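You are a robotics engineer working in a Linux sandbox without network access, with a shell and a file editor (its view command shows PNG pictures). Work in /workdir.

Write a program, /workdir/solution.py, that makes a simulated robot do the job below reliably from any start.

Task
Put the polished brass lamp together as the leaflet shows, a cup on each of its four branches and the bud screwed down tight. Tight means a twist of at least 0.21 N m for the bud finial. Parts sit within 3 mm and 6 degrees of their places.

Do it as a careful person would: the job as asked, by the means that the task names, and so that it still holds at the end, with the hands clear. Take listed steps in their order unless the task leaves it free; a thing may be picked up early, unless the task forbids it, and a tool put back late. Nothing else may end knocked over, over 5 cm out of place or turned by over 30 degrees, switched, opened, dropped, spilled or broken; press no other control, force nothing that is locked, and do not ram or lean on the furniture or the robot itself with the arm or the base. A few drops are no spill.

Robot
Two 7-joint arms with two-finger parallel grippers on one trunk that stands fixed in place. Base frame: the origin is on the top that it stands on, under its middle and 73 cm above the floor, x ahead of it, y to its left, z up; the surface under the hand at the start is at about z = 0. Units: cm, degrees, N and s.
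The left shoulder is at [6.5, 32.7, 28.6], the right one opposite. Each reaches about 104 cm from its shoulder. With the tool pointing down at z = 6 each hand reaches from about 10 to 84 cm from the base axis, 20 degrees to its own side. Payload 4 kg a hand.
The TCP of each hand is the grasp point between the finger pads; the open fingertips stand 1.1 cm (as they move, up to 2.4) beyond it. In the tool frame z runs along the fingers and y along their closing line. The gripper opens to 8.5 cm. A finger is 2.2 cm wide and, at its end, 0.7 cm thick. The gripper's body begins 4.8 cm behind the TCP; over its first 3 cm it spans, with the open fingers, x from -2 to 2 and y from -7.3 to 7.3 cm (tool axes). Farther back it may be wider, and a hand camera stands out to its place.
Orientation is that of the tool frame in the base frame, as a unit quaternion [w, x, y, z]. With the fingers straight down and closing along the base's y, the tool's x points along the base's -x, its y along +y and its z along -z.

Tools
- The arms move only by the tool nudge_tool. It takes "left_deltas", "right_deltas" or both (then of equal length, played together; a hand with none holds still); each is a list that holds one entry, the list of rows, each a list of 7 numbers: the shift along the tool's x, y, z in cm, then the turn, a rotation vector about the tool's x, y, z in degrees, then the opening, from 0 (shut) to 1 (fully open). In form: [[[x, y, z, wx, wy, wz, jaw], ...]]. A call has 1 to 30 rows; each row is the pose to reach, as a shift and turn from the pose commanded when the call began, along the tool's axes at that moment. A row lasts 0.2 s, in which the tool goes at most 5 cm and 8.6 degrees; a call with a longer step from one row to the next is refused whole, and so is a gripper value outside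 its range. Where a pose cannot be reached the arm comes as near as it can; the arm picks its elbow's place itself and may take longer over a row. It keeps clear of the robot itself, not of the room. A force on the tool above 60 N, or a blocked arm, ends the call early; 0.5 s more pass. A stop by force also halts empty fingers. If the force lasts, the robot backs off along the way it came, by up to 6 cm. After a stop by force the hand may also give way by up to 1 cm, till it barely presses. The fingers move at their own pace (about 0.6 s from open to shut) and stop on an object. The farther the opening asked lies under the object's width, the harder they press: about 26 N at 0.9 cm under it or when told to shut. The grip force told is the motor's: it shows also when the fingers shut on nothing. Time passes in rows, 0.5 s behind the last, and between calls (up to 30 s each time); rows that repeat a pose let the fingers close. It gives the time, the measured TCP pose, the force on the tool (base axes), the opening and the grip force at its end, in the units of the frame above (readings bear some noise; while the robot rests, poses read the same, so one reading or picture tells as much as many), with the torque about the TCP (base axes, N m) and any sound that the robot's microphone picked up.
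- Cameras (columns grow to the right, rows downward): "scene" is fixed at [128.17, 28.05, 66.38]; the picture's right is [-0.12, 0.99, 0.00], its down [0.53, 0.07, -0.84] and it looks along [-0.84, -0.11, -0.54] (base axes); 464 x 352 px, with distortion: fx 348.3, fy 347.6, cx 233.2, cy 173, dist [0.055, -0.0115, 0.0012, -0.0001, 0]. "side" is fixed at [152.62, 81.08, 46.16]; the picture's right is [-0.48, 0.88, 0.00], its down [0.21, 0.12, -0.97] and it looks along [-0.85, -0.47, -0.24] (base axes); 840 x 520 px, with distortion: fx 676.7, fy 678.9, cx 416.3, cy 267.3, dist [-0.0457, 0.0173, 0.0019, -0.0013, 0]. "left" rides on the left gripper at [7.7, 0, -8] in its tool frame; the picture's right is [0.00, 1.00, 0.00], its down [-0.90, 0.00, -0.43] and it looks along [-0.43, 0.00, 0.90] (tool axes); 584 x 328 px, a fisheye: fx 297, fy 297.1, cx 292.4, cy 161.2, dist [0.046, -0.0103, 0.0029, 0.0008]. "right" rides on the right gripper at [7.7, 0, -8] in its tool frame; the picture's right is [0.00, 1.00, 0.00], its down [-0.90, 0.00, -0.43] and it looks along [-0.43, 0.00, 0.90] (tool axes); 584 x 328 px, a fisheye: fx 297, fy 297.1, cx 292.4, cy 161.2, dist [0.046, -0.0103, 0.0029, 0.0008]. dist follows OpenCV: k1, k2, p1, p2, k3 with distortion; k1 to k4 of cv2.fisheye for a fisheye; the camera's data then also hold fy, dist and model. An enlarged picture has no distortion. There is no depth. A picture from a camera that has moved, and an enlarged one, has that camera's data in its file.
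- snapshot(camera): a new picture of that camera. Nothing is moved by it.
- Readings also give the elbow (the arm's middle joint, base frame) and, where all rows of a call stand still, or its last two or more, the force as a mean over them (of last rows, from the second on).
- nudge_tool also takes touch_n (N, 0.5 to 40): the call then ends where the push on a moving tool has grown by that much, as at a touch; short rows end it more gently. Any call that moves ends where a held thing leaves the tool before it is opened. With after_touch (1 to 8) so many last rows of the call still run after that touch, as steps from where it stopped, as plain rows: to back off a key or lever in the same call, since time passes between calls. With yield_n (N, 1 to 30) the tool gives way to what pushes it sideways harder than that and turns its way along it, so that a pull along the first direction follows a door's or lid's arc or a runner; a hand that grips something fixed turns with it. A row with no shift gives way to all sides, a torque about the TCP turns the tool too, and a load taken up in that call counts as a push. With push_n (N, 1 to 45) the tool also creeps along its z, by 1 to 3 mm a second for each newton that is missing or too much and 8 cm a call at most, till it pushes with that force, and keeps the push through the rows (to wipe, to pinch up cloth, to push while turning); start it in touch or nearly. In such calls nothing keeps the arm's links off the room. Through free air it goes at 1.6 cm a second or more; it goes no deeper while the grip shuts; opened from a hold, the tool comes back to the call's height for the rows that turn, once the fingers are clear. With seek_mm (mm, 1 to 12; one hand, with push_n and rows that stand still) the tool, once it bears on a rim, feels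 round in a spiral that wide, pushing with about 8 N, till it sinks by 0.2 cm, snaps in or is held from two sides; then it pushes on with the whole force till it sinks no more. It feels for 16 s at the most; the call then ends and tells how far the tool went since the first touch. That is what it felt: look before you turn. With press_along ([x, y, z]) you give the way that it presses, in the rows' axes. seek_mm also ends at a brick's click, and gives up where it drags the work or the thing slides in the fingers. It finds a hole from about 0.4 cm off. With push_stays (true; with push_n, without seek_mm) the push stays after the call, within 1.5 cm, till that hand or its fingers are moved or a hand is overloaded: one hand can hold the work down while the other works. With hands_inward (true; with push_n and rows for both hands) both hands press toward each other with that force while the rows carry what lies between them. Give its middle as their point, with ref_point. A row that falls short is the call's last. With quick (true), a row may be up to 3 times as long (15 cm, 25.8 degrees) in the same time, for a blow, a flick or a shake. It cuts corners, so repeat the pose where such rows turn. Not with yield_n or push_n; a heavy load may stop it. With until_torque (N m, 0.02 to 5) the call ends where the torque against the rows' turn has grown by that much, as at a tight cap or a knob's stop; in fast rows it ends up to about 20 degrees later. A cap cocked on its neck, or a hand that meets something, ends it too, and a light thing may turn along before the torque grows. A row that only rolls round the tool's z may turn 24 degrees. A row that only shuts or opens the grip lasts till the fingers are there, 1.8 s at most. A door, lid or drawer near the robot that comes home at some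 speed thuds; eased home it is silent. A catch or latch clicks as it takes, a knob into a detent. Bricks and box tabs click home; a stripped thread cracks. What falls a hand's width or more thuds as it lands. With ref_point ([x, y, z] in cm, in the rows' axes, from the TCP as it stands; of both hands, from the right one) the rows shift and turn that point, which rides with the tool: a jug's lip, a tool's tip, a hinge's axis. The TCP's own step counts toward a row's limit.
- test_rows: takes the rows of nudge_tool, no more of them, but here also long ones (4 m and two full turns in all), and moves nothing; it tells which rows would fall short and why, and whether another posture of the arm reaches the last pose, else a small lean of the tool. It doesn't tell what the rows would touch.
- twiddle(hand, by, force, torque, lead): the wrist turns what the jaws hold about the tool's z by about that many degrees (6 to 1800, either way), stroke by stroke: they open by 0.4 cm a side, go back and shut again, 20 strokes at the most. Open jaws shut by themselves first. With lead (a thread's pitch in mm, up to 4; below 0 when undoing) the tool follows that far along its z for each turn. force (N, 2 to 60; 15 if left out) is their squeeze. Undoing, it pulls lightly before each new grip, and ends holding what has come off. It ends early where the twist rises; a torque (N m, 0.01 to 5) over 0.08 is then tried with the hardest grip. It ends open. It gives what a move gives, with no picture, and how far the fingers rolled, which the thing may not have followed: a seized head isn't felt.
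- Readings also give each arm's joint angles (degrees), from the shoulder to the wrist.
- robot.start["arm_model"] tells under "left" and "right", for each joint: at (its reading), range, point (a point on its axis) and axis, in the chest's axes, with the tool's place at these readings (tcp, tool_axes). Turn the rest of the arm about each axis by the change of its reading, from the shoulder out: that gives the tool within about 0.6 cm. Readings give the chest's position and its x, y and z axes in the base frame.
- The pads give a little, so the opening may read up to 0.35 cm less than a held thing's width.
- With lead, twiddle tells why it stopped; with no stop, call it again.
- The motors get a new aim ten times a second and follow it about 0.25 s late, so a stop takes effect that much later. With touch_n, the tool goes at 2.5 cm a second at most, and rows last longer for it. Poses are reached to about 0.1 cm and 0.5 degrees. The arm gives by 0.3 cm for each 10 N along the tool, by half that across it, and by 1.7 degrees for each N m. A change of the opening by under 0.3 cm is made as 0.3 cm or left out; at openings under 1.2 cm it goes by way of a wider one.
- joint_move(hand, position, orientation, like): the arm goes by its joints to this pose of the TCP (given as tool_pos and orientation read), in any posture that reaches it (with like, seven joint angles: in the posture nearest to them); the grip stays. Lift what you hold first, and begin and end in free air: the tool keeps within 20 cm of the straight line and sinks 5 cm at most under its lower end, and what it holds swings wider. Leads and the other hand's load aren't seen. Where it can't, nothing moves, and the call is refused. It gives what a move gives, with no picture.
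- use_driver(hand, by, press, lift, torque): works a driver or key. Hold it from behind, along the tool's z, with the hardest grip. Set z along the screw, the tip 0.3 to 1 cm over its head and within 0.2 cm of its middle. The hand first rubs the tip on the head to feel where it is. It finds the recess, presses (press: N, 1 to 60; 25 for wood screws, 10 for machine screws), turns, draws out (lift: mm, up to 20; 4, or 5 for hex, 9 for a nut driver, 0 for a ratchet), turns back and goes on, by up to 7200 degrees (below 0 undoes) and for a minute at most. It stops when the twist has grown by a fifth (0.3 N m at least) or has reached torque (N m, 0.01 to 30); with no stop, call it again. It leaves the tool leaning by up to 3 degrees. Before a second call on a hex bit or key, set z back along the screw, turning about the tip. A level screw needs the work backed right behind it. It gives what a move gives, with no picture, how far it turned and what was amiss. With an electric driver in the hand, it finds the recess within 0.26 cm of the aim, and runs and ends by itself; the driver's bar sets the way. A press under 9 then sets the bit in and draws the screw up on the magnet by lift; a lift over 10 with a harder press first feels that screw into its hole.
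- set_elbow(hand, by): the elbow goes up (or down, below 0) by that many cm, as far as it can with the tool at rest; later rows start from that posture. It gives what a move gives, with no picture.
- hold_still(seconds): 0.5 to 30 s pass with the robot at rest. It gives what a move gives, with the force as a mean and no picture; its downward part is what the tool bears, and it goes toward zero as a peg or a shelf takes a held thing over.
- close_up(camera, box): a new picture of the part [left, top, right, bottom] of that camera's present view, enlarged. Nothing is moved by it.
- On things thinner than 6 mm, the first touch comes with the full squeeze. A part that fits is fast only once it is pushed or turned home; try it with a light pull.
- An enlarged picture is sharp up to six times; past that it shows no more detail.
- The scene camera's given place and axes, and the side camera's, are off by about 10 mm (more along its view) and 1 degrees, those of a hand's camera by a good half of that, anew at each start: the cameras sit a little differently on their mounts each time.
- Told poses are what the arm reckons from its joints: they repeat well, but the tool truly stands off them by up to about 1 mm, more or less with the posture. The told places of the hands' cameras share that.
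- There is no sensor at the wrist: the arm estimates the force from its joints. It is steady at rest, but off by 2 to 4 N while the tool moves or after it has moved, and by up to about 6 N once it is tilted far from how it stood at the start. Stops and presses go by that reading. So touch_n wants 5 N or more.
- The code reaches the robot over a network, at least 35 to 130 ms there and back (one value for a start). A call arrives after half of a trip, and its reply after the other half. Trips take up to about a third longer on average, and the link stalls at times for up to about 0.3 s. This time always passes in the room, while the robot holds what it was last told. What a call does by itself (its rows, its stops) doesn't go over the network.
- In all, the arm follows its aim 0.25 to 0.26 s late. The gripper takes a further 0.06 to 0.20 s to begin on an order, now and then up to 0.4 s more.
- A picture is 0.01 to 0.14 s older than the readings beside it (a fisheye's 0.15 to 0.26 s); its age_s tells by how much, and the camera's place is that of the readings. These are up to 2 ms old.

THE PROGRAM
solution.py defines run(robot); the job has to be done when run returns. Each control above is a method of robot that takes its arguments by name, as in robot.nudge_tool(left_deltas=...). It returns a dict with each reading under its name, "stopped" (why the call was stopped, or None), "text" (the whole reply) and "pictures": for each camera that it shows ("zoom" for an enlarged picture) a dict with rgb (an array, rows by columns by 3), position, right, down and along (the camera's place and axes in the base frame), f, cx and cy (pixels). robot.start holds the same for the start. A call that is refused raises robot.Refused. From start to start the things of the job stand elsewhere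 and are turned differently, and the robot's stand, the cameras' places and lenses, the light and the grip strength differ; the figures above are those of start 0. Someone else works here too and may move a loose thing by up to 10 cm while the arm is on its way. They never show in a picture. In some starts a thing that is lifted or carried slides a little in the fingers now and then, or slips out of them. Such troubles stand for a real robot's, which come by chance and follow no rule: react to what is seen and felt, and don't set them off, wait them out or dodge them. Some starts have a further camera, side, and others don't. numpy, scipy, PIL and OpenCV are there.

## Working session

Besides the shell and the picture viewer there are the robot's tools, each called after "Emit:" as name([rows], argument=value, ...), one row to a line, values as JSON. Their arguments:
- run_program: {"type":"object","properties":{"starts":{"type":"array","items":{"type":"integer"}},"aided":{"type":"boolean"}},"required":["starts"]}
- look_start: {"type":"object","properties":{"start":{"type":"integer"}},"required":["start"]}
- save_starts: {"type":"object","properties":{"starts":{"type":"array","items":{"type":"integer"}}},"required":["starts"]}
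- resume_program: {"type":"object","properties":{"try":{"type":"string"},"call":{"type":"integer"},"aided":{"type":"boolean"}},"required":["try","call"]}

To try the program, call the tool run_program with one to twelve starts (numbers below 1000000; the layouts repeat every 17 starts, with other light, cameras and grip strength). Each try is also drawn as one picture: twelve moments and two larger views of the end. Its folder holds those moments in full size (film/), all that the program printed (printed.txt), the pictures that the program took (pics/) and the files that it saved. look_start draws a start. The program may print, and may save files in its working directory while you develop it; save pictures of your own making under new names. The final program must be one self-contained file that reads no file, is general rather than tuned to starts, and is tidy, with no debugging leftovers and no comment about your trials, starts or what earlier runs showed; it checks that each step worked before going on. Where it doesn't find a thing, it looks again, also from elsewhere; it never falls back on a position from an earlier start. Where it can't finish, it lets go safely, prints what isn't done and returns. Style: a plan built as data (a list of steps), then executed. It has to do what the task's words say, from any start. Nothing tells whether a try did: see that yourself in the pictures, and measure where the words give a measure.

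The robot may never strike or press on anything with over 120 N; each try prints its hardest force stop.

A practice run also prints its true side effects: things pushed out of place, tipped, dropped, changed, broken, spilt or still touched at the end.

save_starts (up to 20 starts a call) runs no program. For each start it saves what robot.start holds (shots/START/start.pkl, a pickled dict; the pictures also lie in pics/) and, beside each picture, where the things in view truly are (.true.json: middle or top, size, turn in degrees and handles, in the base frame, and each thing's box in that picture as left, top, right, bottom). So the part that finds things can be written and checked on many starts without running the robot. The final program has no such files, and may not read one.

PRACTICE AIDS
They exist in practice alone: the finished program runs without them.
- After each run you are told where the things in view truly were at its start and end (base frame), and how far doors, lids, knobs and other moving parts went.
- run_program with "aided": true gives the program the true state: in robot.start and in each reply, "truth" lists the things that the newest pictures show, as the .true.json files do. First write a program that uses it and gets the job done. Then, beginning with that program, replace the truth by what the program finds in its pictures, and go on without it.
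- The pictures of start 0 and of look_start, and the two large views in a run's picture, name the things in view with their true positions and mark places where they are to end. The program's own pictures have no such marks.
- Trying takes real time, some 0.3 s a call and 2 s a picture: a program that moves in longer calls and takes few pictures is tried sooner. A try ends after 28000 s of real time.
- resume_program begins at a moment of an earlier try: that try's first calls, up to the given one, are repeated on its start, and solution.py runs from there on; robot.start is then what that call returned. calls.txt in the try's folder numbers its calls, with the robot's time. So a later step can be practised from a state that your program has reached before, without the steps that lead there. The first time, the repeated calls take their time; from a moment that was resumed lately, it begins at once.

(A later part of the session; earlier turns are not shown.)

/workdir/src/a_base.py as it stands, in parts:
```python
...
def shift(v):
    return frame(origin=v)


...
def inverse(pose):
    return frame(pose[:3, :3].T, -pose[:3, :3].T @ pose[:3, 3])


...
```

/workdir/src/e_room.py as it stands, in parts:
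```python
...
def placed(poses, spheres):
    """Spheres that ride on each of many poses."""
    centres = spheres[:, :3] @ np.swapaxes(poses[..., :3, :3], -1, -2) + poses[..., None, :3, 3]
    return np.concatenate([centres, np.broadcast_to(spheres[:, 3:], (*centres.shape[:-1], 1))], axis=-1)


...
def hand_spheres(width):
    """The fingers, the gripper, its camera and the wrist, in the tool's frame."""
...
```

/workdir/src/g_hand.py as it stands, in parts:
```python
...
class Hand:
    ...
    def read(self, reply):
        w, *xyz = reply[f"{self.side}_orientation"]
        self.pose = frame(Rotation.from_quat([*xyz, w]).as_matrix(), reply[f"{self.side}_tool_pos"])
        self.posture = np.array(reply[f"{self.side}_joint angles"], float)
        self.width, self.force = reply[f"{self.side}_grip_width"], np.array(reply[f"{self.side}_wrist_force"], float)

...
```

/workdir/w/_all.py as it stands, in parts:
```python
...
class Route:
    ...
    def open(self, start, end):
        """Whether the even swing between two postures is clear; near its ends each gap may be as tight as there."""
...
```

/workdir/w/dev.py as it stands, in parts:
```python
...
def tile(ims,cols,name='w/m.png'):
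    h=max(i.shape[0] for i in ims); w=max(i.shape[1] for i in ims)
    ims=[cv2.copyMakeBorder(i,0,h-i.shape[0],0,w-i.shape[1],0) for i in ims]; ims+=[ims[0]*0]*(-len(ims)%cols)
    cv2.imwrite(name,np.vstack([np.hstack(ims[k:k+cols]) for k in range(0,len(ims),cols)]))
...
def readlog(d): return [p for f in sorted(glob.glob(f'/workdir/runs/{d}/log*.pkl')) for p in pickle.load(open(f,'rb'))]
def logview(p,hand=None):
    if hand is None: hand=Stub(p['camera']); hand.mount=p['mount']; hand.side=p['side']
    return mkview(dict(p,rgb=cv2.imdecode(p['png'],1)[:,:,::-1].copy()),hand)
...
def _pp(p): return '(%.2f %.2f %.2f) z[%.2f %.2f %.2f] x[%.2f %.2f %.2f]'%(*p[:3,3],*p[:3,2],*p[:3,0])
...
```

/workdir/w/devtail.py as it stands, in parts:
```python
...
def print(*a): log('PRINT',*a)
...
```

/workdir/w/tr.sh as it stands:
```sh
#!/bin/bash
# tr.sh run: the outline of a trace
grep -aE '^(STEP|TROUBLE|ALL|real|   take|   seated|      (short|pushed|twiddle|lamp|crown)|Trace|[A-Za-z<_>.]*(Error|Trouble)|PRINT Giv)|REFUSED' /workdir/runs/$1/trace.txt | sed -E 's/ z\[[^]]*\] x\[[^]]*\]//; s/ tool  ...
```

```bash
cd /workdir; for s in 16 8 24 4 3 2; do echo == $s; ls runs/024_start$s | tr '\n' ' '; echo; tail -c 400 runs/024_start$s/printed.txt; tail -n 3 runs/024_start$s/trace.txt | cut -c1-200; tail -n 2 runs/024_start$s/calls.txt | cut -c1-200; done; dmesg 2>/dev/null | tail -5; free -m
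```

```text
== 16
calls.txt ckpt.pkl film film.png log0.pkl pics printed.txt solution.py trace.txt 
   #420 857s/2756 joint l q [65, 24, -1, 82, -8, 87, -34] dq 1  -> [18.39, -5.99, 28.6] F [1.6, -0.8, -1.2] w 2.52 
      measure slim stem [ 0.   -0.02 -0.01 -0.02 -0.2   0.01] support 0.67 [18.12 -5.83 23.73] v 100
   #423 860s/2762 nudge r [0.0, 0.0, 0.0, 0.0, 0.0, 0.0, 1.0]  -> [23.99, -53.94, 46.0] F [1.8, -0.7, -0.9] w 8.51 
412 858.6 s close_up
413 860.4 s nudge_tool
== 8
calls.txt ckpt.pkl film film.png log0.pkl pics printed.txt solution.py trace.txt 
   #353 626s/2100 joint l q [72, 39, 2, 55, 8, 86, -87] dq 2  -> [28.7, -20.81, 28.41] F [-0.2, 0.3, -1.1] w 0.81 
      measure branch [ 0.03  0.02 -0.04  0.43  0.27 -0.25] support 0.50 [ 31.08 -20.13  25.45] v 75
   #356 629s/2107 nudge r [0.0, 0.0, 0.0, 0.0, 0.0, 0.0, 1.0]  -> [24.01, -53.97, 45.93] F [-0.3, 0.4, -1.3] w 8.53 
325 627.4 s close_up
326 629.3 s nudge_tool
== 24
calls.txt ckpt.pkl film film.png log0.pkl pics printed.txt solution.py trace.txt 
      locate hub [-0.04  0.06 -0.02  0.02  0.03 -0.16] support 0.53 brass 0.86 [17.07 -1.18  9.38] v 55
   #224 414s/1747 nudge r [3.83, -0.15, 9.56, 1.0, -0.43, 1.06, 0.0]  -> [20.39, 2.26, 17.97] F [2.6, -1.3, -1.3] w 0.79 
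      measure branch [ 0.    0.   -0.03 -0.14 -0.59 -0.09] support 0.44 [18.38  0.14 15.14] v 56
226 415.7 s close_up
227 416.1 s close_up
== 4
calls.txt ckpt.pkl film film.png log0.pkl pics printed.txt solution.py trace.txt 
   #192 361s/1251 joint r q [26, 16, 2, 95, -5, 88, -10] dq 2  -> [32.7, -17.56, 28.37] F [-0.9, -0.1, -2.5] w 0.79 
      measure branch [-0.02 -0.05 -0.03 -0.16  0.34 -0.2 ] support 0.49 [ 30.08 -18.15  25.4 ] v 49
   #195 364s/1258 nudge l [0.0, 0.0, 0.0, 0.0, 0.0, 0.0, 1.0]  -> [24.01, 53.97, 45.97] F [0.8, 0.1, 1.9] w 8.51 
194 362.4 s close_up
195 364.1 s nudge_tool
== 3
ckpt.pkl log0.pkl pics printed.txt solution.py trace.txt 
   seated [0. 0. 0. 0. 0. 0.]
STEP branch 1
CHECKPOINT 167
== 2
ckpt.pkl log0.pkl pics printed.txt solution.py trace.txt 
   #202 391s/601 joint l q [-13, 34, -1, 84, -37, 50, 41] dq 1  -> [67.24, 31.25, 22.1] F [0.6, -0.7, -0.2] w 8.51 
   #205 396s/607 joint l q [13, 47, 0, 65, 2, 68, -4] dq 1  -> [64.65, 20.65, 14.78] F [0.4, 0.4, 0.2] w 8.51 
   #206 399s/669 joint l q [38, 59, 2, 46, 41, 85, -50] dq 2  -> [68.18, 10.49, 19.27] F [1.3, 0.5, -2.3] w 8.51 
               total        used        free      shared  buff/cache   available
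Mem:            3984         363        3255          13         591        3621
Swap:              0           0           0tail: cannot open 'runs/024_start3/calls.txt' for reading: No such file or directory
tail: cannot open 'runs/024_start2/calls.txt' for reading: No such file or directory
```

```bash
cd /workdir; for s in 12 15 5; do echo == $s; w/tr.sh 024_start$s 70 | sed -E 's/\| (seated|short)[^|]*//g; s/ #[0-9]+ joint_move REFUSED[^|]*/R/g'; done
```

```text
== 12
STEP foot
STEP stout stem| take left (37.29 36.12 0.80) lean 60 w 4.25 cost 2.6
STEP hub| take left (45.91 26.27 0.80) lean 40 w 5.8 cost 3.4
STEP branch 1| take left (41.07 -18.52 0.47) lean 90 w 1.02 cost 11.2|TROUBLE the branch has left the fingers| take left (19.75 -19.15 1.23) lean 90 w 1.02 cost 11.2
STEP branch 2| take left (40.76 -18.43 0.46) lean 90 w 1.02 cost 11.2
STEP branch 3| take right (18.71 4.09 0.81) lean 90 w 1.02 cost 11.4|TROUBLE the branch has left the fingers| take left (8.56 -6.96 1.01) lean 101 w 5.18 cost 12.1
STEP branch 4| take right (18.68 3.94 0.55) lean 90 w 5.18 cost 13.9|TROUBLE the branch has shifted| take right (18.68 3.83 0.86) lean 90 w 1.02 cost 11.1|R|R|R|R|R
STEP slim stem| take left (66.23 22.70 1.20) lean 70 w 2.6 cost 9.0
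STEP dish| take left (53.32 46.22 0.80) lean 0 w 2.2 cost 2.7
STEP bud| take left (45.75 37.60 2.73) lean 80 w 3.05 cost 7.1
STEP tightening the bud
STEP cup 1| take left (57.62 30.04 0.80) lean 0 w 4.3 cost 0.5
STEP cup 2| take left (60.96 36.11 0.80) lean 0 w 4.3 cost 1.1
STEP cup 3| take right (60.05 18.63 1.05) lean 45 w 4.3 cost 4.7
STEP cup 4| take left (70.77 29.95 1.04) lean 60 w 4.3 cost 5.8|TROUBLE the branch is not where it was| lamp support 0.33 (34.29 9.69 0.02)| crown [ 0.16 0.11 -0.04 0.36 -0.13 -0.12] support 0.33 v 240|TROUBLE the branch is not where it was| lamp support 0.33 (34.27 9.70 0.04)| crown [ 0.01 -0.01 -0.03 0.36 -0.06 1.13] support 0.33 v 247|TROUBLE the branch is not where it was| lamp support 0.35 (34.27 9.69 0.05)| crown [ 0.03 0.01 -0.01 0.22 -0.03 0.97] support 0.33 v 254|TROUBLE the branch is not where it was| lamp support 0.35 (34.27 9.69 0.06)| crown [ 0.02 0.03 -0.02 0.2 0.1 0.82] support 0.34 v 261|TROUBLE the branch is not where it was| lamp support 0.37 (34.28 9.68 0.06)| crown [-0. -0. 0.03 0.13 -0.02 0.36] support 0.33 v 268|TROUBLE the branch is not where it was| lamp support 0.37 (34.27 9.69 0.07)| crown [-0.02 -0.04 -0. 0.09 0.02 0.71] support 0.34 v 275|TROUBLE the branch is not where it was| lamp support 0.37 (34.28 9.69 0.08)| crown [-0. 0.05 -0.01 0.07 0.01 0.39] support 0.34 v 282|TROUBLE the branch is not where it was| lamp support 0.37 (34.27 9.68 0.08)| crown [ 0.02 -0.02 -0. -0.04 -0.06 0.51] support 0.34 v 289|TROUBLE the branch is not where it was| lamp support 0.35 (34.29 9.69 0.09)| crown [-0.02 0.03 -0. 0.08 0.13 1.15] support 0.34 v 296
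STEP last look|ALL DONE|real 5775.44992351532 cpu 289.202337498|
== 15
STEP foot
STEP stout stem| take left (41.82 -18.73 0.80) lean 60 w 4.25 cost 2.8
STEP hub| take left (25.82 -16.79 0.80) lean 40 w 5.8 cost 3.6
STEP branch 1| take left (30.67 40.38 2.63) lean 20 w 0.7 cost 2.1|R| pushed -0.65|TROUBLE the branch is not seen on its seat| take right (36.61 23.10 1.73) lean 0 w 0.7 cost 4.0
STEP branch 2| take right (40.43 -2.83 0.55) lean 90 w 1.02 cost 10.6|TROUBLE the branch has left the fingers| take right (14.12 23.75 1.23) lean 90 w 4.75 cost 10.8
STEP branch 3| take left (38.52 3.61 0.44) lean 90 w 1.02 cost 11.2
STEP branch 4| take left (23.40 45.94 1.00) lean 120 w 1.78 cost 16.2|R
STEP slim stem| take left (21.80 -28.02 0.80) lean 30 w 2.6 cost 1.6
STEP dish| take right (40.78 -35.50 0.80) lean 0 w 2.2 cost 3.3
STEP bud| take right (42.21 -23.72 2.70) lean 90 w 3.05 cost 7.2
STEP tightening the bud
STEP cup 1| take left (29.27 -26.16 0.80) lean 0 w 4.3 cost 0.7
STEP cup 2| take left (27.10 -35.99 0.80) lean 15 w 4.3 cost 1.6
STEP cup 3| take left (16.21 -19.13 1.02) lean 0 w 4.3 cost 3.5|TROUBLE the left arm has no way to its grip| take left (16.21 -19.13 1.02) lean 30 w 4.3 cost 4.6|TROUBLE the branch is not where it was| lamp support 0.36 (19.58 3.73 0.04)| crown [-0.06 -0.05 -0.05 0.18 0.18 1.38] support 0.38 v 194
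STEP cup 4| take left (14.88 -31.79 1.00) lean 70 w 4.3 cost 10.3|TROUBLE the fingers met something on their way to the cup| take left (14.87 -31.79 1.00) lean 70 w 4.3 cost 16.3|TROUBLE the fingers met something on their way to the cup| take left (14.89 -31.78 1.00) lean 70 w 4.3 cost 22.3|TROUBLE the fingers met something on their way to the cup| take left (14.86 -31.80 1.00) lean 70 w 4.3 cost 28.3|TROUBLE the fingers met something on their way to the cup| take right (14.88 -31.78 1.00) lean 120 w 4.3 cost 30.8| take left (42.01 1.79 1.02) lean 15 w 4.3 cost 2.9|R
STEP last look|ALL DONE|real 4714.043244838715 cpu 271.842824495|
== 5
STEP foot
STEP stout stem| take left (38.92 -24.28 0.80) lean 60 w 4.25 cost 2.1|R|R|R|R|R|R|R|R|R|R| pushed -0.03
STEP hub| take left (31.10 -25.97 0.80) lean 40 w 5.8 cost 3.5| pushed -0.00
STEP branch 1| take right (26.29 14.11 2.51) lean 20 w 0.7 cost 3.2
STEP branch 2| take right (24.00 26.83 2.53) lean 20 w 0.7 cost 5.3
STEP branch 3| take right (36.67 40.26 0.55) lean 85 w 4.06 cost 11.2
STEP branch 4| take right (9.59 16.53 0.53) lean 90 w 1.02 cost 11.3
STEP slim stem| take left (15.14 -24.87 1.19) lean 105 w 2.6 cost 29.1|TROUBLE the slim stem has left the fingers| take left (17.98 -24.22 2.02) lean 80 w 2.6 cost 13.1
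STEP dish| take right (40.29 -45.86 0.80) lean 0 w 2.2 cost 3.2
STEP bud| take right (49.37 -34.45 1.94) lean 105 w 2.3 cost 16.2|R|R|R|R|R|R|R|R|R|R|R|R|R|R|R|R|R|R|R|R| take left (43.69 2.16 1.88) lean 80 w 3.05 cost 6.9
STEP tightening the bud
STEP cup 1| take left (19.83 -33.28 0.80) lean 0 w 4.3 cost 0.9
STEP cup 2| take left (28.98 -35.36 0.80) lean 15 w 4.3 cost 1.7|TROUBLE the fingers missed the cup| take right (36.45 -33.37 0.80) lean 15 w 4.3 cost 1.6
STEP cup 3| take left (18.07 -45.19 0.80) lean 15 w 4.3 cost 2.3
STEP cup 4| take right (26.75 -46.42 0.80) lean 15 w 4.3 cost 2.1
STEP last look|ALL DONE|real 4343.544061422348 cpu 245.460384191|
```

```bash
cd /workdir; awk '/^STEP branch 3/{f=1} f' runs/024_start9/trace.txt | cut -c1-230 | head -60
```

```text
STEP branch 3
CHECKPOINT 282
   take left (30.30 13.17 0.50) z[0.91 -0.40 -0.09] x[0.41 0.89 0.19] lean 101 w 4.75 cost 13.6 tool [ 0.24  0.28 -0.93]
   #283 601s/2046 nudge l [0.0, 0.0, 0.0, 0.0, 0.0, 0.0, 0.74]  -> [20.89, 2.63, 23.2] F [0.8, 0.4, -0.4] w 6.28 
   #284 605s/2050 joint l q [55, -5, -1, 85, 17, 49, -60] dq 2  -> [40.24, -5.7, 57.55] F [1.1, -0.8, 0.0] w 6.28 
   #285 608s/2053 joint l q [56, 25, 1, 126, 33, 40, -100] dq 1  -> [31.79, 14.46, 10.49] F [0.9, -0.3, -1.8] w 6.28 
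      locate branch [ 0.03  0.13  0.06  0.24  0.15 -0.34] support 0.60 brass 0.88 [30.37 13.15  0.63] v 76
   #288 611s/2057 nudge l [0.08, 0.02, 4.53, -0.05, -0.41, -0.17, 0.74]  -> [32.97, 15.78, 6.21] F [1.1, 0.1, -1.4] w 6.28 
      locate branch [ 0.02  0.15 -0.   -0.15 -0.03  0.42] support 0.57 brass 0.89 [30.37 13.13  0.67] v 77
   #291 614s/2061 nudge l [-0.02, 0.04, 0.98, 0.19, 0.4, 0.09, 0.74]  -> [33.17, 15.96, 5.39] F [-0.6, -0.8, -1.2] w 6.28 
   #292 616s/2063 nudge l [0.0, 0.0, 2.5, 0.0, 0.0, 0.0, 0.74] {'touch_n': 8} -> [33.82, 16.67, 3.05] F [0.1, -0.5, -0.2] w 6.28 
   #293 618s/2066 nudge l [0.0, 0.0, 0.0, 0.0, 0.0, 0.0, 0.0]  -> [33.81, 16.67, 3.06] F [0.2, -0.4, 0.0] w 4.84 
   #294 620s/2301 nudge l [2.21, -1.43, -6.49, 0.0, 0.0, 0.0, 0.0]  -> [33.76, 16.71, 10.1] F [0.5, -1.9, -1.8] w 4.84 
      measure branch [ 0.   -0.02 -0.12 -0.23 -0.5  -0.22] support 0.61 [30.3  13.08  7.62] v 78
CHECKPOINT 296
   #297 655s/2348 joint l q [53, 15, 2, 113, 47, 34, -79] dq 0  -> [46.13, 2.68, 25.32] F [0.6, 0.3, -2.6] w 4.84 
   #298 657s/2351 joint l q [59, -6, -6, 124, 56, 31, -58] dq 7  -> [36.0, -0.02, 35.99] F [0.9, -0.9, -1.3] w 4.84 
      measure branch [-0.    0.05 -0.11  0.58  0.65  0.37] support 0.60 [32.63  0.63 31.57] v 79
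   #301 659s/2356 nudge l [0.0, -0.05, 0.11, -0.58, -0.65, -0.37, 0.0]  -> [36.14, -0.02, 35.97] F [0.7, -0.3, -1.4] w 4.84 
   #302 661s/2358 nudge r [0.0, 0.0, 0.0, 0.0, 0.0, 0.0, 0.27]  -> [24.0, -54.04, 46.02] F [2.0, 1.0, 1.4] w 2.28 
   #303 665s/2364 joint r q [-6, 20, -1, 105, -59, 92, 66] dq 1  -> [38.41, -8.81, 37.89] F [1.7, -1.9, 3.6] w 2.28 
      locate branch [-0.03 -0.06  0.04  0.65 -0.71  0.19] support 0.55 brass 0.79 [32.7   0.56 31.57] v 80
   #306 668s/2369 nudge r [-0.14, 0.11, 4.43, 0.55, 0.71, -0.4, 0.27]  -> [37.18, -4.98, 36.0] F [1.6, -1.9, 3.9] w 2.28 
      locate branch [ 0.02  0.01  0.05 -0.01  0.04 -0.02] support 0.52 brass 0.81 [32.71  0.52 31.6 ] v 81
   #309 671s/2374 nudge r [0.01, -0.01, 0.95, -0.0, -0.04, 0.03, 0.27]  -> [37.24, -4.48, 35.79] F [3.1, -8.4, 6.9] w 2.28 
   #310 673s/2377 nudge r [-0.12, -0.06, 2.9, -0.01, 0.02, 0.09, 0.27] {'touch_n': 8} -> [37.06, -3.98, 35.58] F [1.9, -1.6, 4.4] w 2.28 stopped in row 5 (right hand): TOUCH (hand on the other arm); 
   #311 675s/2380 nudge r [-0.0, -0.0, -8.0, 0.0, 0.0, 0.0, 0.27]  -> [38.96, -11.13, 38.63] F [-0.2, -0.2, 4.6] w 2.28 
PRINT branch 3: the fingers met something on their way to the branch
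TROUBLE the fingers met something on their way to the branch
CHECKPOINT 311
   #312 679s/2386 joint r q [-48, -4, 1, 82, 0, 102, 50] dq 1  -> [23.94, -54.01, 46.02] F [3.2, 1.0, 1.1] w 2.28 
   #313 680s/2388 joint l q [58, -6, -6, 124, 56, 31, -58] dq 7  -> [36.0, 0.02, 35.92] F [2.0, 0.0, -1.5] w 4.84 
      measure branch [ 0.02  0.02  0.01 -0.02  0.03  0.07] support 0.60 [32.59  0.64 31.6 ] v 82
   #316 683s/2393 nudge l [-0.02, -0.02, -0.01, 0.02, -0.03, -0.07, 0.0]  -> [35.97, -0.0, 35.96] F [1.9, -0.3, -1.5] w 4.84 
   #317 687s/2398 joint r q [-5, 19, -1, 105, -59, 91, 67] dq 1  -> [38.27, -8.77, 38.03] F [1.1, -2.6, 2.8] w 2.28 
      locate branch [ 0.01 -0.01  0.    0.6  -0.27  0.15] support 0.54 brass 0.76 [32.61  0.64 31.57] v 83
   #320 690s/2403 nudge r [-0.03, 0.06, 4.48, 0.51, 0.27, -0.34, 0.27]  -> [37.12, -4.88, 36.12] F [2.0, -2.2, 3.2] w 2.28 
      locate branch [ 0.07 -0.02  0.06 -0.1  -0.35 -0.02] support 0.46 brass 0.79 [32.67  0.58 31.61] v 84
   #323 693s/2408 nudge r [0.0, 0.01, 0.9, -0.09, 0.35, 0.06, 0.27]  -> [37.21, -4.41, 35.84] F [2.4, -8.3, 8.1] w 2.28 
   #324 695s/2411 nudge r [-0.09, -0.13, 2.84, -0.06, 0.02, -0.08, 0.27] {'touch_n': 8} -> [36.99, -3.81, 35.66] F [1.6, -1.6, 4.6] w 2.28 stopped in row 6 (right hand): TOUCH (hand on the other arm); 
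   #325 697s/2414 nudge r [0.0, -0.0, -8.0, 0.0, 0.0, 0.0, 0.27]  -> [38.75, -10.96, 38.78] F [0.5, 0.7, 2.7] w 2.28 
PRINT branch 3: the fingers met something on their way to the branch
TROUBLE the fingers met something on their way to the branch
CHECKPOINT 325
   #326 701s/2420 joint r q [-47, -4, 2, 82, 0, 102, 50] dq 2  -> [23.96, -54.01, 46.05] F [2.2, 1.1, 0.9] w 2.28 
   #327 702s/2422 joint l q [58, -6, -6, 124, 56, 31, -58] dq 7  -> [35.99, -0.01, 35.98] F [1.3, -0.2, -0.7] w 4.84 
      measure branch [ 0.01  0.   -0.04  0.08  0.1  -0.08] support 0.60 [32.6   0.61 31.62] v 85
   #330 705s/2427 nudge l [-0.01, -0.0, 0.04, -0.08, -0.1, 0.08, 0.0]  -> [36.0, -0.01, 35.95] F [1.1, -0.4, -0.6] w 4.84 
   #331 714s/2440 joint r q [-5, 19, -1, 105, -59, 92, -112] dq 1  -> [38.27, -8.84, 37.99] F [0.5, -2.3, 4.1] w 2.28 
      locate branch [ 0.05 -0.05  0.11 -0.3   0.51  0.05] support 0.63 brass 0.82 [32.66  0.5  31.6 ] v 86
   #334 717s/2446 nudge r [-0.08, -0.01, 4.41, 0.3, 0.51, 0.05, 0.27]  -> [37.2, -4.93, 36.23] F [0.9, -1.8, 3.8] w 2.28 
      locate branch [ 0.   -0.01  0.06 -0.12 -0.36 -0.03] support 0.57 brass 0.79 [32.67  0.43 31.61] v 87
   #337 720s/2451 nudge r [0.06, -0.0, 0.92, 0.1, -0.36, 0.06, 0.27]  -> [37.17, -4.43, 35.89] F [3.0, -7.0, 7.2] w 2.28 
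   #338 722s/2454 nudge r [0.05, 0.12, 2.8, 0.01, -0.09, -0.15, 0.27] {'touch_n': 8} -> [37.02, -3.91, 35.76] F [0.8, -1.3, 3.9] w 2.28 stopped in row 5 (right hand): TOUCH (hand on the other arm); 
   #339 724s/2457 nudge r [0.0, -0.0, -8.0, 0.0, 0.0, 0.0, 0.27]  -> [38.84, -10.94, 39.06] F [0.9, 1.2, 2.6] w 2.28 
PRINT branch 3: the fingers met something on their way to the branch
TROUBLE the fingers met something on their way to the branch
CHECKPOINT 339
   #340 733s/2470 joint r q [-47, -4, 3, 83, 0, 102, 50] dq 3  -> [23.97, -53.96, 46.03] F [2.2, 1.1, 0.3] w 2.28 
   #341 735s/2473 joint l q [64, -6, -2, 124, 58, 32, -60] dq 2  -> [35.96, 0.03, 35.96] F [0.7, -0.7, -0.2] w 4.84 
```

```bash
cd /workdir; cat > w/t50.py <<'E'
exec(open('/workdir/w/dev.py').read())
L=readlog('024_start9')
for k in (80,81,82,87): 
    p=L[k]; print(k,p['side'],p['q'],_pp(p['T']),p['w'])
G=L[79]['T']; Tk=L[81]['T']@shift(1*Z)
G=L[82]['T']
g=placed(G,hand_spheres(4.8)); 
for k in (81,87):
  for adv in (1,3.5):
    Tk=L[k]['T']@shift(adv*Z); t=placed(Tk,hand_spheres(2.3))
    D=cdist(g[:,:3],t[:,:3])-g[:,3:]-t[:,3]; i,j=np.unravel_index(D.argmin(),D.shape)
    print(k,adv,D.min(),hand_spheres(4.8)[i],hand_spheres(2.3)[j], 'taker in giver frame',_pp(inverse(G)@Tk))
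tile([logview(L[k]).rgb[:,:,::-1] for k in (80,81,86,87)],4)
E
OMP_NUM_THREADS=1 python w/t50.py; ls runs/024_start9/film; cat runs/024_start9/calls.txt | sed -n '300,312p'
```

```text
80 right [ -5.6  19.9  -1.4 104.6 -58.9  91.5  66.2] (38.41 -8.85 37.90) z[-0.25 0.88 -0.40] x[0.81 0.42 0.42] 2.28
81 right [ -2.1  20.4  -3.6 109.1 -62.5  85.2  68.9] (37.20 -5.01 36.02) z[-0.25 0.89 -0.39] x[0.80 0.41 0.43] 2.28
82 left [ 58.4  -6.4  -6.2 123.6  55.7  30.9 -57.9] (35.97 -0.00 35.99) z[0.66 -0.38 -0.64] x[0.38 -0.57 0.73] 4.84
87 right [  -0.8   19.5   -2.5  108.4  -61.8   85.1 -112.6] (37.21 -4.95 36.25) z[-0.25 0.88 -0.41] x[-0.80 -0.42 -0.43] 2.28
81 1 0.13710976152293777 [0.37  2.4   0.036 0.   ] [-1.1   -1.85   2.427  0.   ] taker in giver frame (2.47 2.43 2.46) z[-0.88 -0.39 -0.25] x[0.38 -0.92 0.10]
81 3.5 0.16217342377656493 [ 0.37   2.4   -0.764  0.   ] [-1.1   -2.45   0.327  0.   ] taker in giver frame (0.26 1.45 1.83) z[-0.88 -0.39 -0.25] x[0.38 -0.92 0.10]
87 1 0.21346847188179005 [0.37  2.4   0.736 0.   ] [1.1   1.15  2.427 0.   ] taker in giver frame (2.60 2.34 2.32) z[-0.89 -0.38 -0.24] x[-0.37 0.93 -0.09]
87 3.5 0.14943798891348695 [ 0.37   2.4   -0.764  0.   ] [1.1   2.45  0.327 0.   ] taker in giver frame (0.36 1.39 1.73) z[-0.89 -0.38 -0.24] x[-0.37 0.93 -0.09]
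00_0s.png
01_29s.png
02_70s.png
03_97s.png
04_160s.png
05_200s.png
06_300s.png
07_389s.png
08_507s.png
09_652s.png
10_914s.png
11_1028s.png
300 658.3 s close_up
301 659.4 s nudge_tool
302 661.2 s nudge_tool
303 665.2 s joint_move
304 666.5 s hold_still
305 666.8 s close_up
306 668.1 s nudge_tool
307 669.4 s hold_still
308 669.7 s close_up
309 670.9 s nudge_tool
310 672.8 s nudge_tool
311 674.8 s nudge_tool
312 678.7 s joint_move
```

View /workdir/runs/024_start9/film.png

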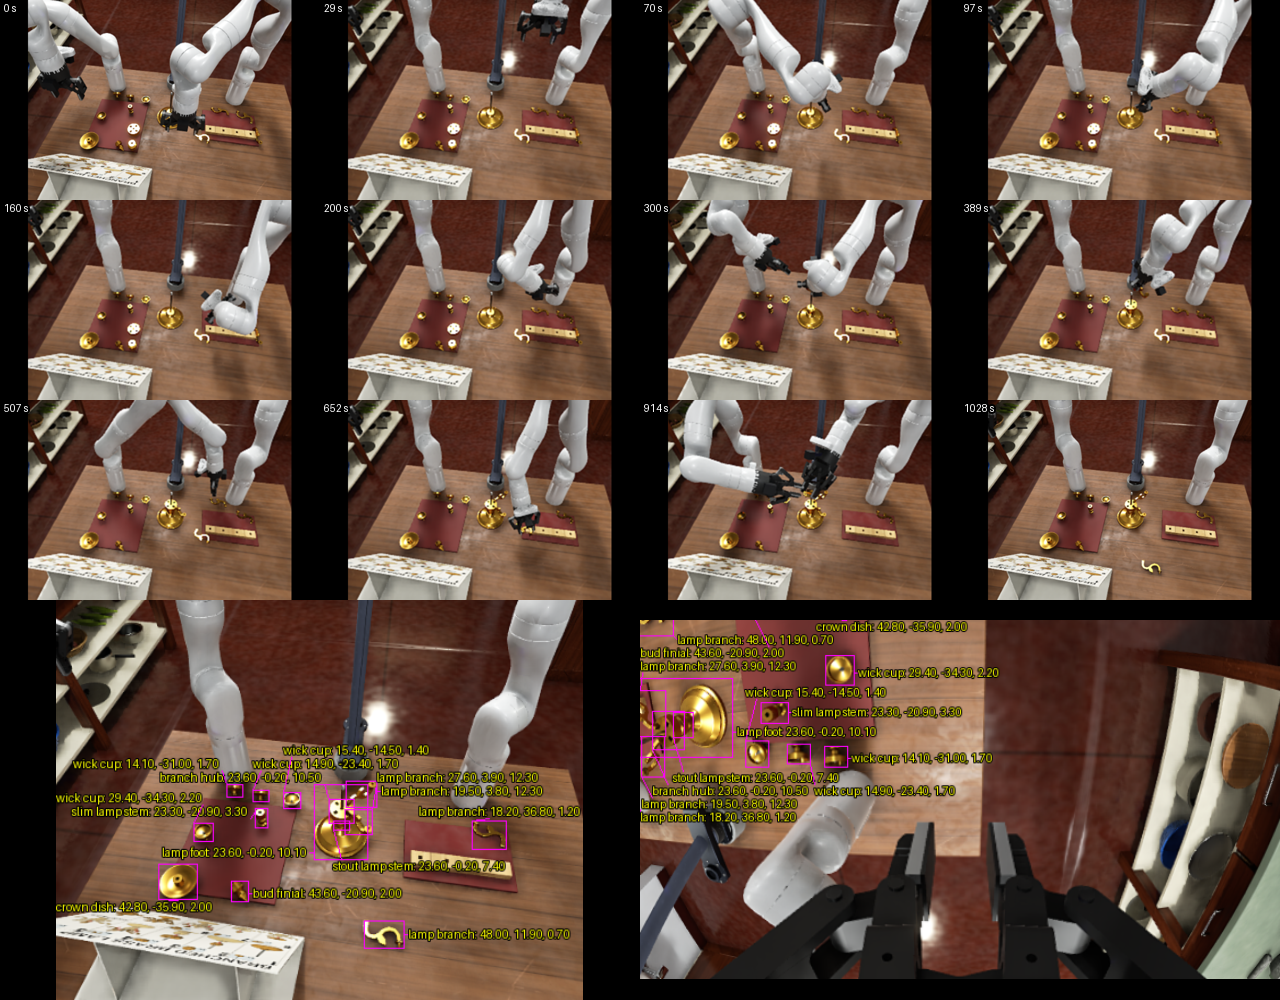

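```bash
cd /workdir; echo 15 cup4; awk '/^STEP cup 4/{f=1} f' runs/024_start15/trace.txt | cut -c1-210 | head -24; echo 15 br1;  awk '/^STEP branch 1/{f=1} f' runs/024_start15/trace.txt | grep -v REFUSED | cut -c1-230 | sed -n '10,46p'
```

```text
15 cup4
STEP cup 4
CHECKPOINT 750
   take left (14.88 -31.79 1.00) z[-0.83 0.29 0.48] x[-0.46 0.12 -0.88] lean 70 w 4.3 cost 10.3 tool [-0.24 -0.41 -0.88]
   #751 1756s/4329 joint l q [47, 4, -3, 107, -17, 85, 135] dq 3  -> [14.94, 8.61, 30.77] F [-0.6, 1.1, -2.7] w 5.92 
   #752 1765s/4337 joint l q [71, 41, 1, 94, -44, 34, -29] dq 1  -> [15.22, -27.01, 10.91] F [-1.3, 1.5, -1.0] w 5.92 
      locate cup [-0.05 -0.01  0.05  0.41  0.4  -0.2 ] support 0.63 brass 0.97 [ 14.86 -31.78   1.06] v 203
   #755 1768s/4341 nudge l [-0.03, -0.03, 4.5, -0.0, 0.17, 0.59, 0.69]  -> [14.08, -28.83, 6.9] F [-0.5, 1.2, 0.8] w 5.92 
      locate cup [-0.05  0.01  0.03  0.09 -0.12 -0.05] support 0.62 brass 0.96 [ 14.85 -31.78   1.05] v 204
   #758 1770s/4345 nudge l [0.01, 0.01, 1.0, 0.04, -0.15, 0.04, 0.69]  -> [13.91, -29.28, 6.12] F [-1.4, 0.9, -0.8] w 5.92 
   #759 1772s/4347 nudge l [-0.0, -0.0, 2.5, 0.0, 0.0, 0.0, 0.69] {'touch_n': 8} -> [13.69, -29.64, 5.12] F [-1.5, 1.9, 0.6] w 5.92 
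   #760 1774s/4349 nudge l [-0.0, 0.0, -8.0, 0.0, 0.0, 0.0, 0.69]  -> [15.58, -26.37, 12.16] F [-1.1, -0.1, 0.5] w 5.92 
PRINT cup 4: the fingers met something on their way to the cup
TROUBLE the fingers met something on their way to the cup
CHECKPOINT 760
   #761 1776s/4350 nudge l [0.0, 0.0, 0.0, 0.0, 0.0, 0.0, 1.0]  -> [15.61, -26.37, 12.14] F [-1.1, 0.0, 0.4] w 8.53 
   #762 1777s/4352 joint l q [66, 31, 0, 95, -35, 42, -35] dq 0  -> [17.57, -22.96, 19.12] F [0.1, 0.4, 0.0] w 8.53 
   #763 1781s/4356 joint l q [65, 29, -2, 96, -35, 35, 26] dq 2  -> [19.11, -25.42, 21.41] F [-1.5, 1.3, 0.4] w 8.53 
   #766 1787s/4363 joint l q [62, 28, -2, 105, 26, -1, 21] dq 10  -> [34.77, -25.78, 23.37] F [-2.3, 0.5, 0.0] w 8.53 
   #767 1792s/4368 joint l q [59, 27, -1, 115, 107, -37, -4] dq 1  -> [15.28, -18.83, 18.86] F [-0.8, 0.9, 0.0] w 8.53 
   take left (14.87 -31.79 1.00) z[-0.83 0.31 0.47] x[-0.46 0.12 -0.88] lean 70 w 4.3 cost 16.3 tool [-0.24 -0.41 -0.88]
   #770 1796s/4374 nudge l [0.0, 0.0, 0.0, 0.0, 0.0, 0.0, 0.69]  -> [15.28, -18.82, 18.85] F [-0.7, 1.0, 0.0] w 5.92 
   #771 1801s/4378 joint l q [65, 34, 0, 104, 37, -2, -22] dq 5  -> [33.14, -26.93, 17.42] F [-1.9, 0.7, -0.2] w 5.92 
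   #772 1805s/4383 joint l q [70, 41, 0, 94, -42, 33, -29] dq 1  -> [15.31, -26.93, 10.87] F [0.1, 0.3, -0.4] w 5.92 
      locate cup [-0.05 -0.02  0.03 -0.43  0.16  0.21] support 0.64 brass 0.97 [ 14.88 -31.76   1.06] v 207
15 br1
   #186 361s/1666 nudge l [-0.0, 0.0, 2.5, 0.0, 0.0, 0.0, 0.27] {'touch_n': 8} -> [35.12, 40.53, 3.4] F [1.4, 0.6, -1.4] w 2.24 
   #187 392s/1693 nudge l [0.0, 0.0, 0.0, 0.0, 0.0, 0.0, 0.0]  -> [35.14, 40.55, 3.42] F [1.3, 0.3, -1.3] w 0.82 
   #188 395s/1698 nudge l [-4.35, 0.02, -5.49, 0.0, 0.0, 0.0, 0.0]  -> [35.12, 40.59, 10.41] F [0.5, -0.6, -3.4] w 0.82 
      measure branch [-0.07  0.01  0.    0.17  0.45  0.33] support 0.48 [30.72 40.47  9.52] v 50
CHECKPOINT 190
   #191 400s/1708 joint l q [52, 24, -1, 86, -8, 89, -22] dq 1  -> [24.6, 0.9, 27.59] F [0.4, 1.3, -2.7] w 0.82 
      measure branch [ 0.37 -0.    0.5  -0.06 -1.08 -0.02] support 0.53 [21.35  2.8  24.84] v 51
   #194 407s/1721 joint r q [-44, 40, -18, 102, -11, 85, 98] dq 2  -> [31.7, -37.89, 17.57] F [-0.7, 2.0, -2.6] w 8.53 
   #195 409s/1725 joint r q [-41, 62, -26, 111, -17, 76, 124] dq 2  -> [26.21, -24.87, 12.84] F [-1.1, 2.1, -1.0] w 8.53 
   #197 412s/1731 joint r q [-21, 66, -14, 126, -39, 85, 170] dq 24  -> [19.06, -14.4, 22.08] F [-3.0, 1.6, -2.4] w 8.53 
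   #198 414s/1733 joint r q [-20, 75, -11, 122, -38, 82, 173] dq 23  -> [19.08, -14.47, 16.13] F [-2.1, 1.6, -1.1] w 8.53 
      locate foot [ 0.01  0.03  0.   -0.    0.02 -0.24] support 0.58 brass 0.64 [19.57  3.8   0.05] v 52
      locate hub [-0.06 -0.   -0.    0.   -0.05 -0.13] support 0.52 brass 0.87 [19.49  3.87  9.44] v 52
   #201 418s/1741 nudge l [3.14, 0.0, 9.14, 0.19, 1.08, 0.37, 0.0]  -> [24.3, 1.06, 17.86] F [1.2, 2.3, -2.0] w 0.82 
      measure branch [ 0.07  0.02 -0.05  0.38  0.56  0.05] support 0.37 [21.21  2.88 15.12] v 53
      locate hub [ 0.05 -0.05  0.04  0.   -0.06 -0.41] support 0.52 brass 0.87 [19.52  3.8   9.48] v 56
      locate hub [-0.08  0.08 -0.05  0.07  0.03  0.05] support 0.58 brass 0.91 [19.49  3.91  9.43] v 54
      locate hub [-0.09 -0.02 -0.06  0.04  0.08  0.02] support 0.55 brass 0.92 [19.43  3.83  9.42] v 56
      locate branch [-0.08 -0.08  0.21 -0.07  1.57  0.75] support 0.20 brass 0.93 [21.1   2.85 15.32] v 56
   #207 434s/1782 nudge l [0.33, 0.07, 1.04, -0.24, -0.56, 0.34, 0.0]  -> [24.31, 0.95, 16.78] F [0.2, 2.1, -1.5] w 0.82 
   #208 435s/1783 nudge l [-0.04, -0.02, 0.01, 0.0, 0.0, 0.0, 0.0]  -> [24.31, 0.98, 16.82] F [0.4, 1.9, -1.6] w 0.82 
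   #209 438s/1790 nudge l [1.09, -0.02, 3.01, 0.0, -0.0, 0.0, 0.0] {'touch_n': 6} -> [24.32, 1.02, 15.67] F [2.2, 2.2, -1.1] w 0.82 stopped in row 12 (left hand): TOUCH; 
      short 1.25
   #210 444s/1803 nudge l [0.72, -0.01, 1.97, -0.0, -0.0, -0.0, 0.0] {'touch_n': 12} -> [24.25, 1.05, 13.75] F [0.6, 0.2, 1.5] w 0.82 
      pushed -0.65
      locate hub [ 0.01  0.03 -0.01  0.01 -0.06  0.01] support 0.40 brass 0.89 [19.54  3.81  9.47] v 57
      locate branch [ 0.   -0.01 -0.21  0.08  0.4   0.15] support 0.07 brass 0.46 [21.09  2.89 10.82] v 57
      measure branch [  0.91  -0.02   0.87  -1.2  -22.66  -0.2 ] support 0.30 [20.88  2.96 11.5 ] v 58
      home? [ 0.29 -0.18]
   #214 447s/1814 nudge l [0.0, 0.0, 0.0, 0.0, 0.0, 0.0, 0.27]  -> [24.23, 1.06, 13.64] F [0.0, 0.3, -1.1] w 2.24 
   #215 449s/1816 nudge l [0.0, 0.0, -8.0, 0.0, 0.0, 0.0, 0.27]  -> [26.66, -0.24, 21.24] F [-1.2, 0.0, -1.8] w 2.24 
      locate hub [-0.05  0.05 -0.04  0.01 -0.03  0.  ] support 0.52 brass 0.87 [19.5   3.87  9.44] v 59
      locate branch [ 0.    0.02 -0.01 -0.08  0.32 -0.34] support 0.06 brass 0.25 [21.16  2.85 11.67] v 59
      home? False
   #217 457s/1825 joint r q [-44, -4, 5, 83, 0, 102, 49] dq 5  -> [23.98, -53.95, 46.03] F [-0.2, -0.3, -1.9] w 8.53 
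PRINT branch 1: the branch is not seen on its seat
TROUBLE the branch is not seen on its seat
```

```bash
cd /workdir; for s in 12 15 5; do echo == $s; grep -a -B7 'PRINT.*left the fingers' runs/024_start$s/trace.txt | cut -c1-220; done
```

```text
== 12
   #343 711s/2382 nudge l [0.17, 0.03, 4.54, -0.34, -0.1, 0.45, 0.3]  -> [39.96, -18.92, 6.28] F [0.8, 0.8, 0.4] w 2.55 
      locate branch [ 0.    0.02 -0.02  0.15 -0.1  -0.09] support 0.56 brass 0.88 [ 40.89 -18.49   0.45] v 93
   #346 714s/2386 nudge l [0.0, 0.01, 0.99, 0.09, 0.15, 0.1, 0.3]  -> [39.92, -18.83, 5.24] F [2.1, -0.3, 0.9] w 2.55 
   #347 716s/2388 nudge l [0.0, 0.0, 2.5, 0.0, 0.0, 0.0, 0.3] {'touch_n': 8} -> [39.89, -18.68, 2.7] F [1.3, -0.8, 0.4] w 2.55 
   #348 718s/2391 nudge l [0.0, 0.0, 0.0, 0.0, 0.0, 0.0, 0.0]  -> [39.9, -18.7, 2.8] F [1.3, 0.3, 0.9] w 1.04 
   #349 719s/2393 nudge l [0.02, 0.43, -6.99, 0.0, 0.0, 0.0, 0.0]  -> [39.87, -18.69, 6.74] F [1.2, 0.6, -0.4] w 0.0 stopped in row 5 (left hand): the held thing left the tool; the commanded pose is now the measured one
   #350 721s/2395 nudge l [0.0, 0.0, 0.0, 0.0, 0.0, 0.0, 0.3]  -> [39.87, -18.68, 6.74] F [1.3, 0.9, -0.2] w 2.59 
PRINT branch 1: the branch has left the fingers
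--
   #476 995s/2940 nudge r [0.3, -0.1, 4.36, -0.98, -1.15, -0.45, 0.3]  -> [18.2, 5.45, 6.59] F [-1.8, 3.1, 1.4] w 2.55 
      locate branch [ 0.02  0.09 -0.04 -0.19 -0.    0.22] support 0.46 brass 0.89 [18.53  4.16  0.97] v 127
   #479 998s/2944 nudge r [-0.02, 0.02, 1.04, 0.22, 0.19, 0.0, 0.3]  -> [18.37, 5.21, 5.67] F [-0.4, 2.0, 1.4] w 2.55 
   #480 1000s/2947 nudge r [-0.0, -0.0, 2.5, 0.0, 0.0, 0.0, 0.3] {'touch_n': 8} -> [18.95, 4.53, 3.25] F [-0.7, 2.1, 1.3] w 2.55 
   #481 1002s/2950 nudge r [0.0, 0.0, 0.0, 0.0, 0.0, 0.0, 0.0]  -> [18.93, 4.52, 3.35] F [-1.1, 3.4, 3.0] w 1.04 
   #482 1003s/2952 nudge r [-1.98, -1.37, -6.57, 0.0, 0.0, 0.0, 0.0]  -> [18.96, 4.51, 6.98] F [-1.5, 1.6, 0.3] w 0.0 stopped in row 5 (right hand): the held thing left the tool; the commanded pose is now the measured on
   #483 1005s/2954 nudge r [0.0, 0.0, 0.0, 0.0, 0.0, 0.0, 0.3]  -> [18.95, 4.53, 7.01] F [-1.3, 1.9, 0.0] w 2.59 
PRINT branch 3: the branch has left the fingers
== 15
   #281 615s/2060 nudge r [0.06, 0.16, 4.62, 1.02, 0.61, 0.02, 0.3]  -> [40.04, -1.88, 6.03] F [-1.3, -0.1, -1.1] w 2.55 
      locate branch [-0.    0.01 -0.01  0.17  0.03  0.08] support 0.57 brass 0.74 [40.38 -2.95  0.45] v 78
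   #284 618s/2064 nudge r [0.01, 0.01, 1.0, 0.08, -0.17, -0.03, 0.3]  -> [40.04, -1.95, 5.11] F [0.5, 0.1, -1.2] w 2.55 
   #285 621s/2066 nudge r [0.0, 0.0, 2.5, 0.0, 0.0, 0.0, 0.3] {'touch_n': 8} -> [40.21, -1.93, 2.61] F [1.0, -0.5, -1.2] w 2.55 
   #286 622s/2068 nudge r [0.0, 0.0, 0.0, 0.0, 0.0, 0.0, 0.0]  -> [40.22, -1.94, 2.6] F [1.0, -0.5, -1.1] w 1.05 
   #287 624s/2073 nudge r [0.04, -0.46, -6.99, 0.0, 0.0, 0.0, 0.0]  -> [40.24, -1.95, 9.62] F [1.8, 0.1, -1.2] w 0.0 heard: thud | stopped in row 7 (right hand): the held thing left the tool; the commanded pose is now th
   #288 626s/2074 nudge r [0.0, 0.0, 0.0, 0.0, 0.0, 0.0, 0.3]  -> [40.24, -1.95, 9.61] F [1.8, 0.1, -1.3] w 2.58 
PRINT branch 2: the branch has left the fingers
== 5
   #390 813s/2647 nudge l [-0.0, -0.0, 2.5, 0.0, 0.0, 0.0, 0.49] {'touch_n': 8} -> [11.7, -25.18, 3.06] F [-1.4, 0.2, -1.3] w 4.16 
   #391 814s/2650 nudge l [0.0, 0.0, 0.0, 0.0, 0.0, 0.0, 0.0]  -> [11.75, -25.19, 3.08] F [-1.6, 0.4, -1.0] w 2.36 
   #392 817s/2654 nudge l [-2.04, 0.0, -6.7, 0.0, 0.0, 0.0, 0.0]  -> [11.72, -25.28, 10.17] F [-0.8, 0.3, -4.8] w 2.36 
      measure slim stem [-0.   -0.01  0.1   0.03 -0.11  0.1 ] support 0.62 [ 15.08 -24.93   8.09] v 98
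CHECKPOINT 394
   #395 820s/2660 joint l q [71, 45, 0, 72, -18, 64, -67] dq 16  -> [17.41, -24.24, 14.38] F [5.4, -0.4, 4.5] w 0.0 stopped (left hand): the held thing left the tool; the commanded pose is now the measured one
   #396 821s/2661 nudge l [0.0, 0.0, 0.0, 0.0, 0.0, 0.0, 0.49]  -> [16.55, -24.23, 13.85] F [0.1, -0.1, -3.3] w 4.24 
PRINT slim stem: the slim stem has left the fingers
```

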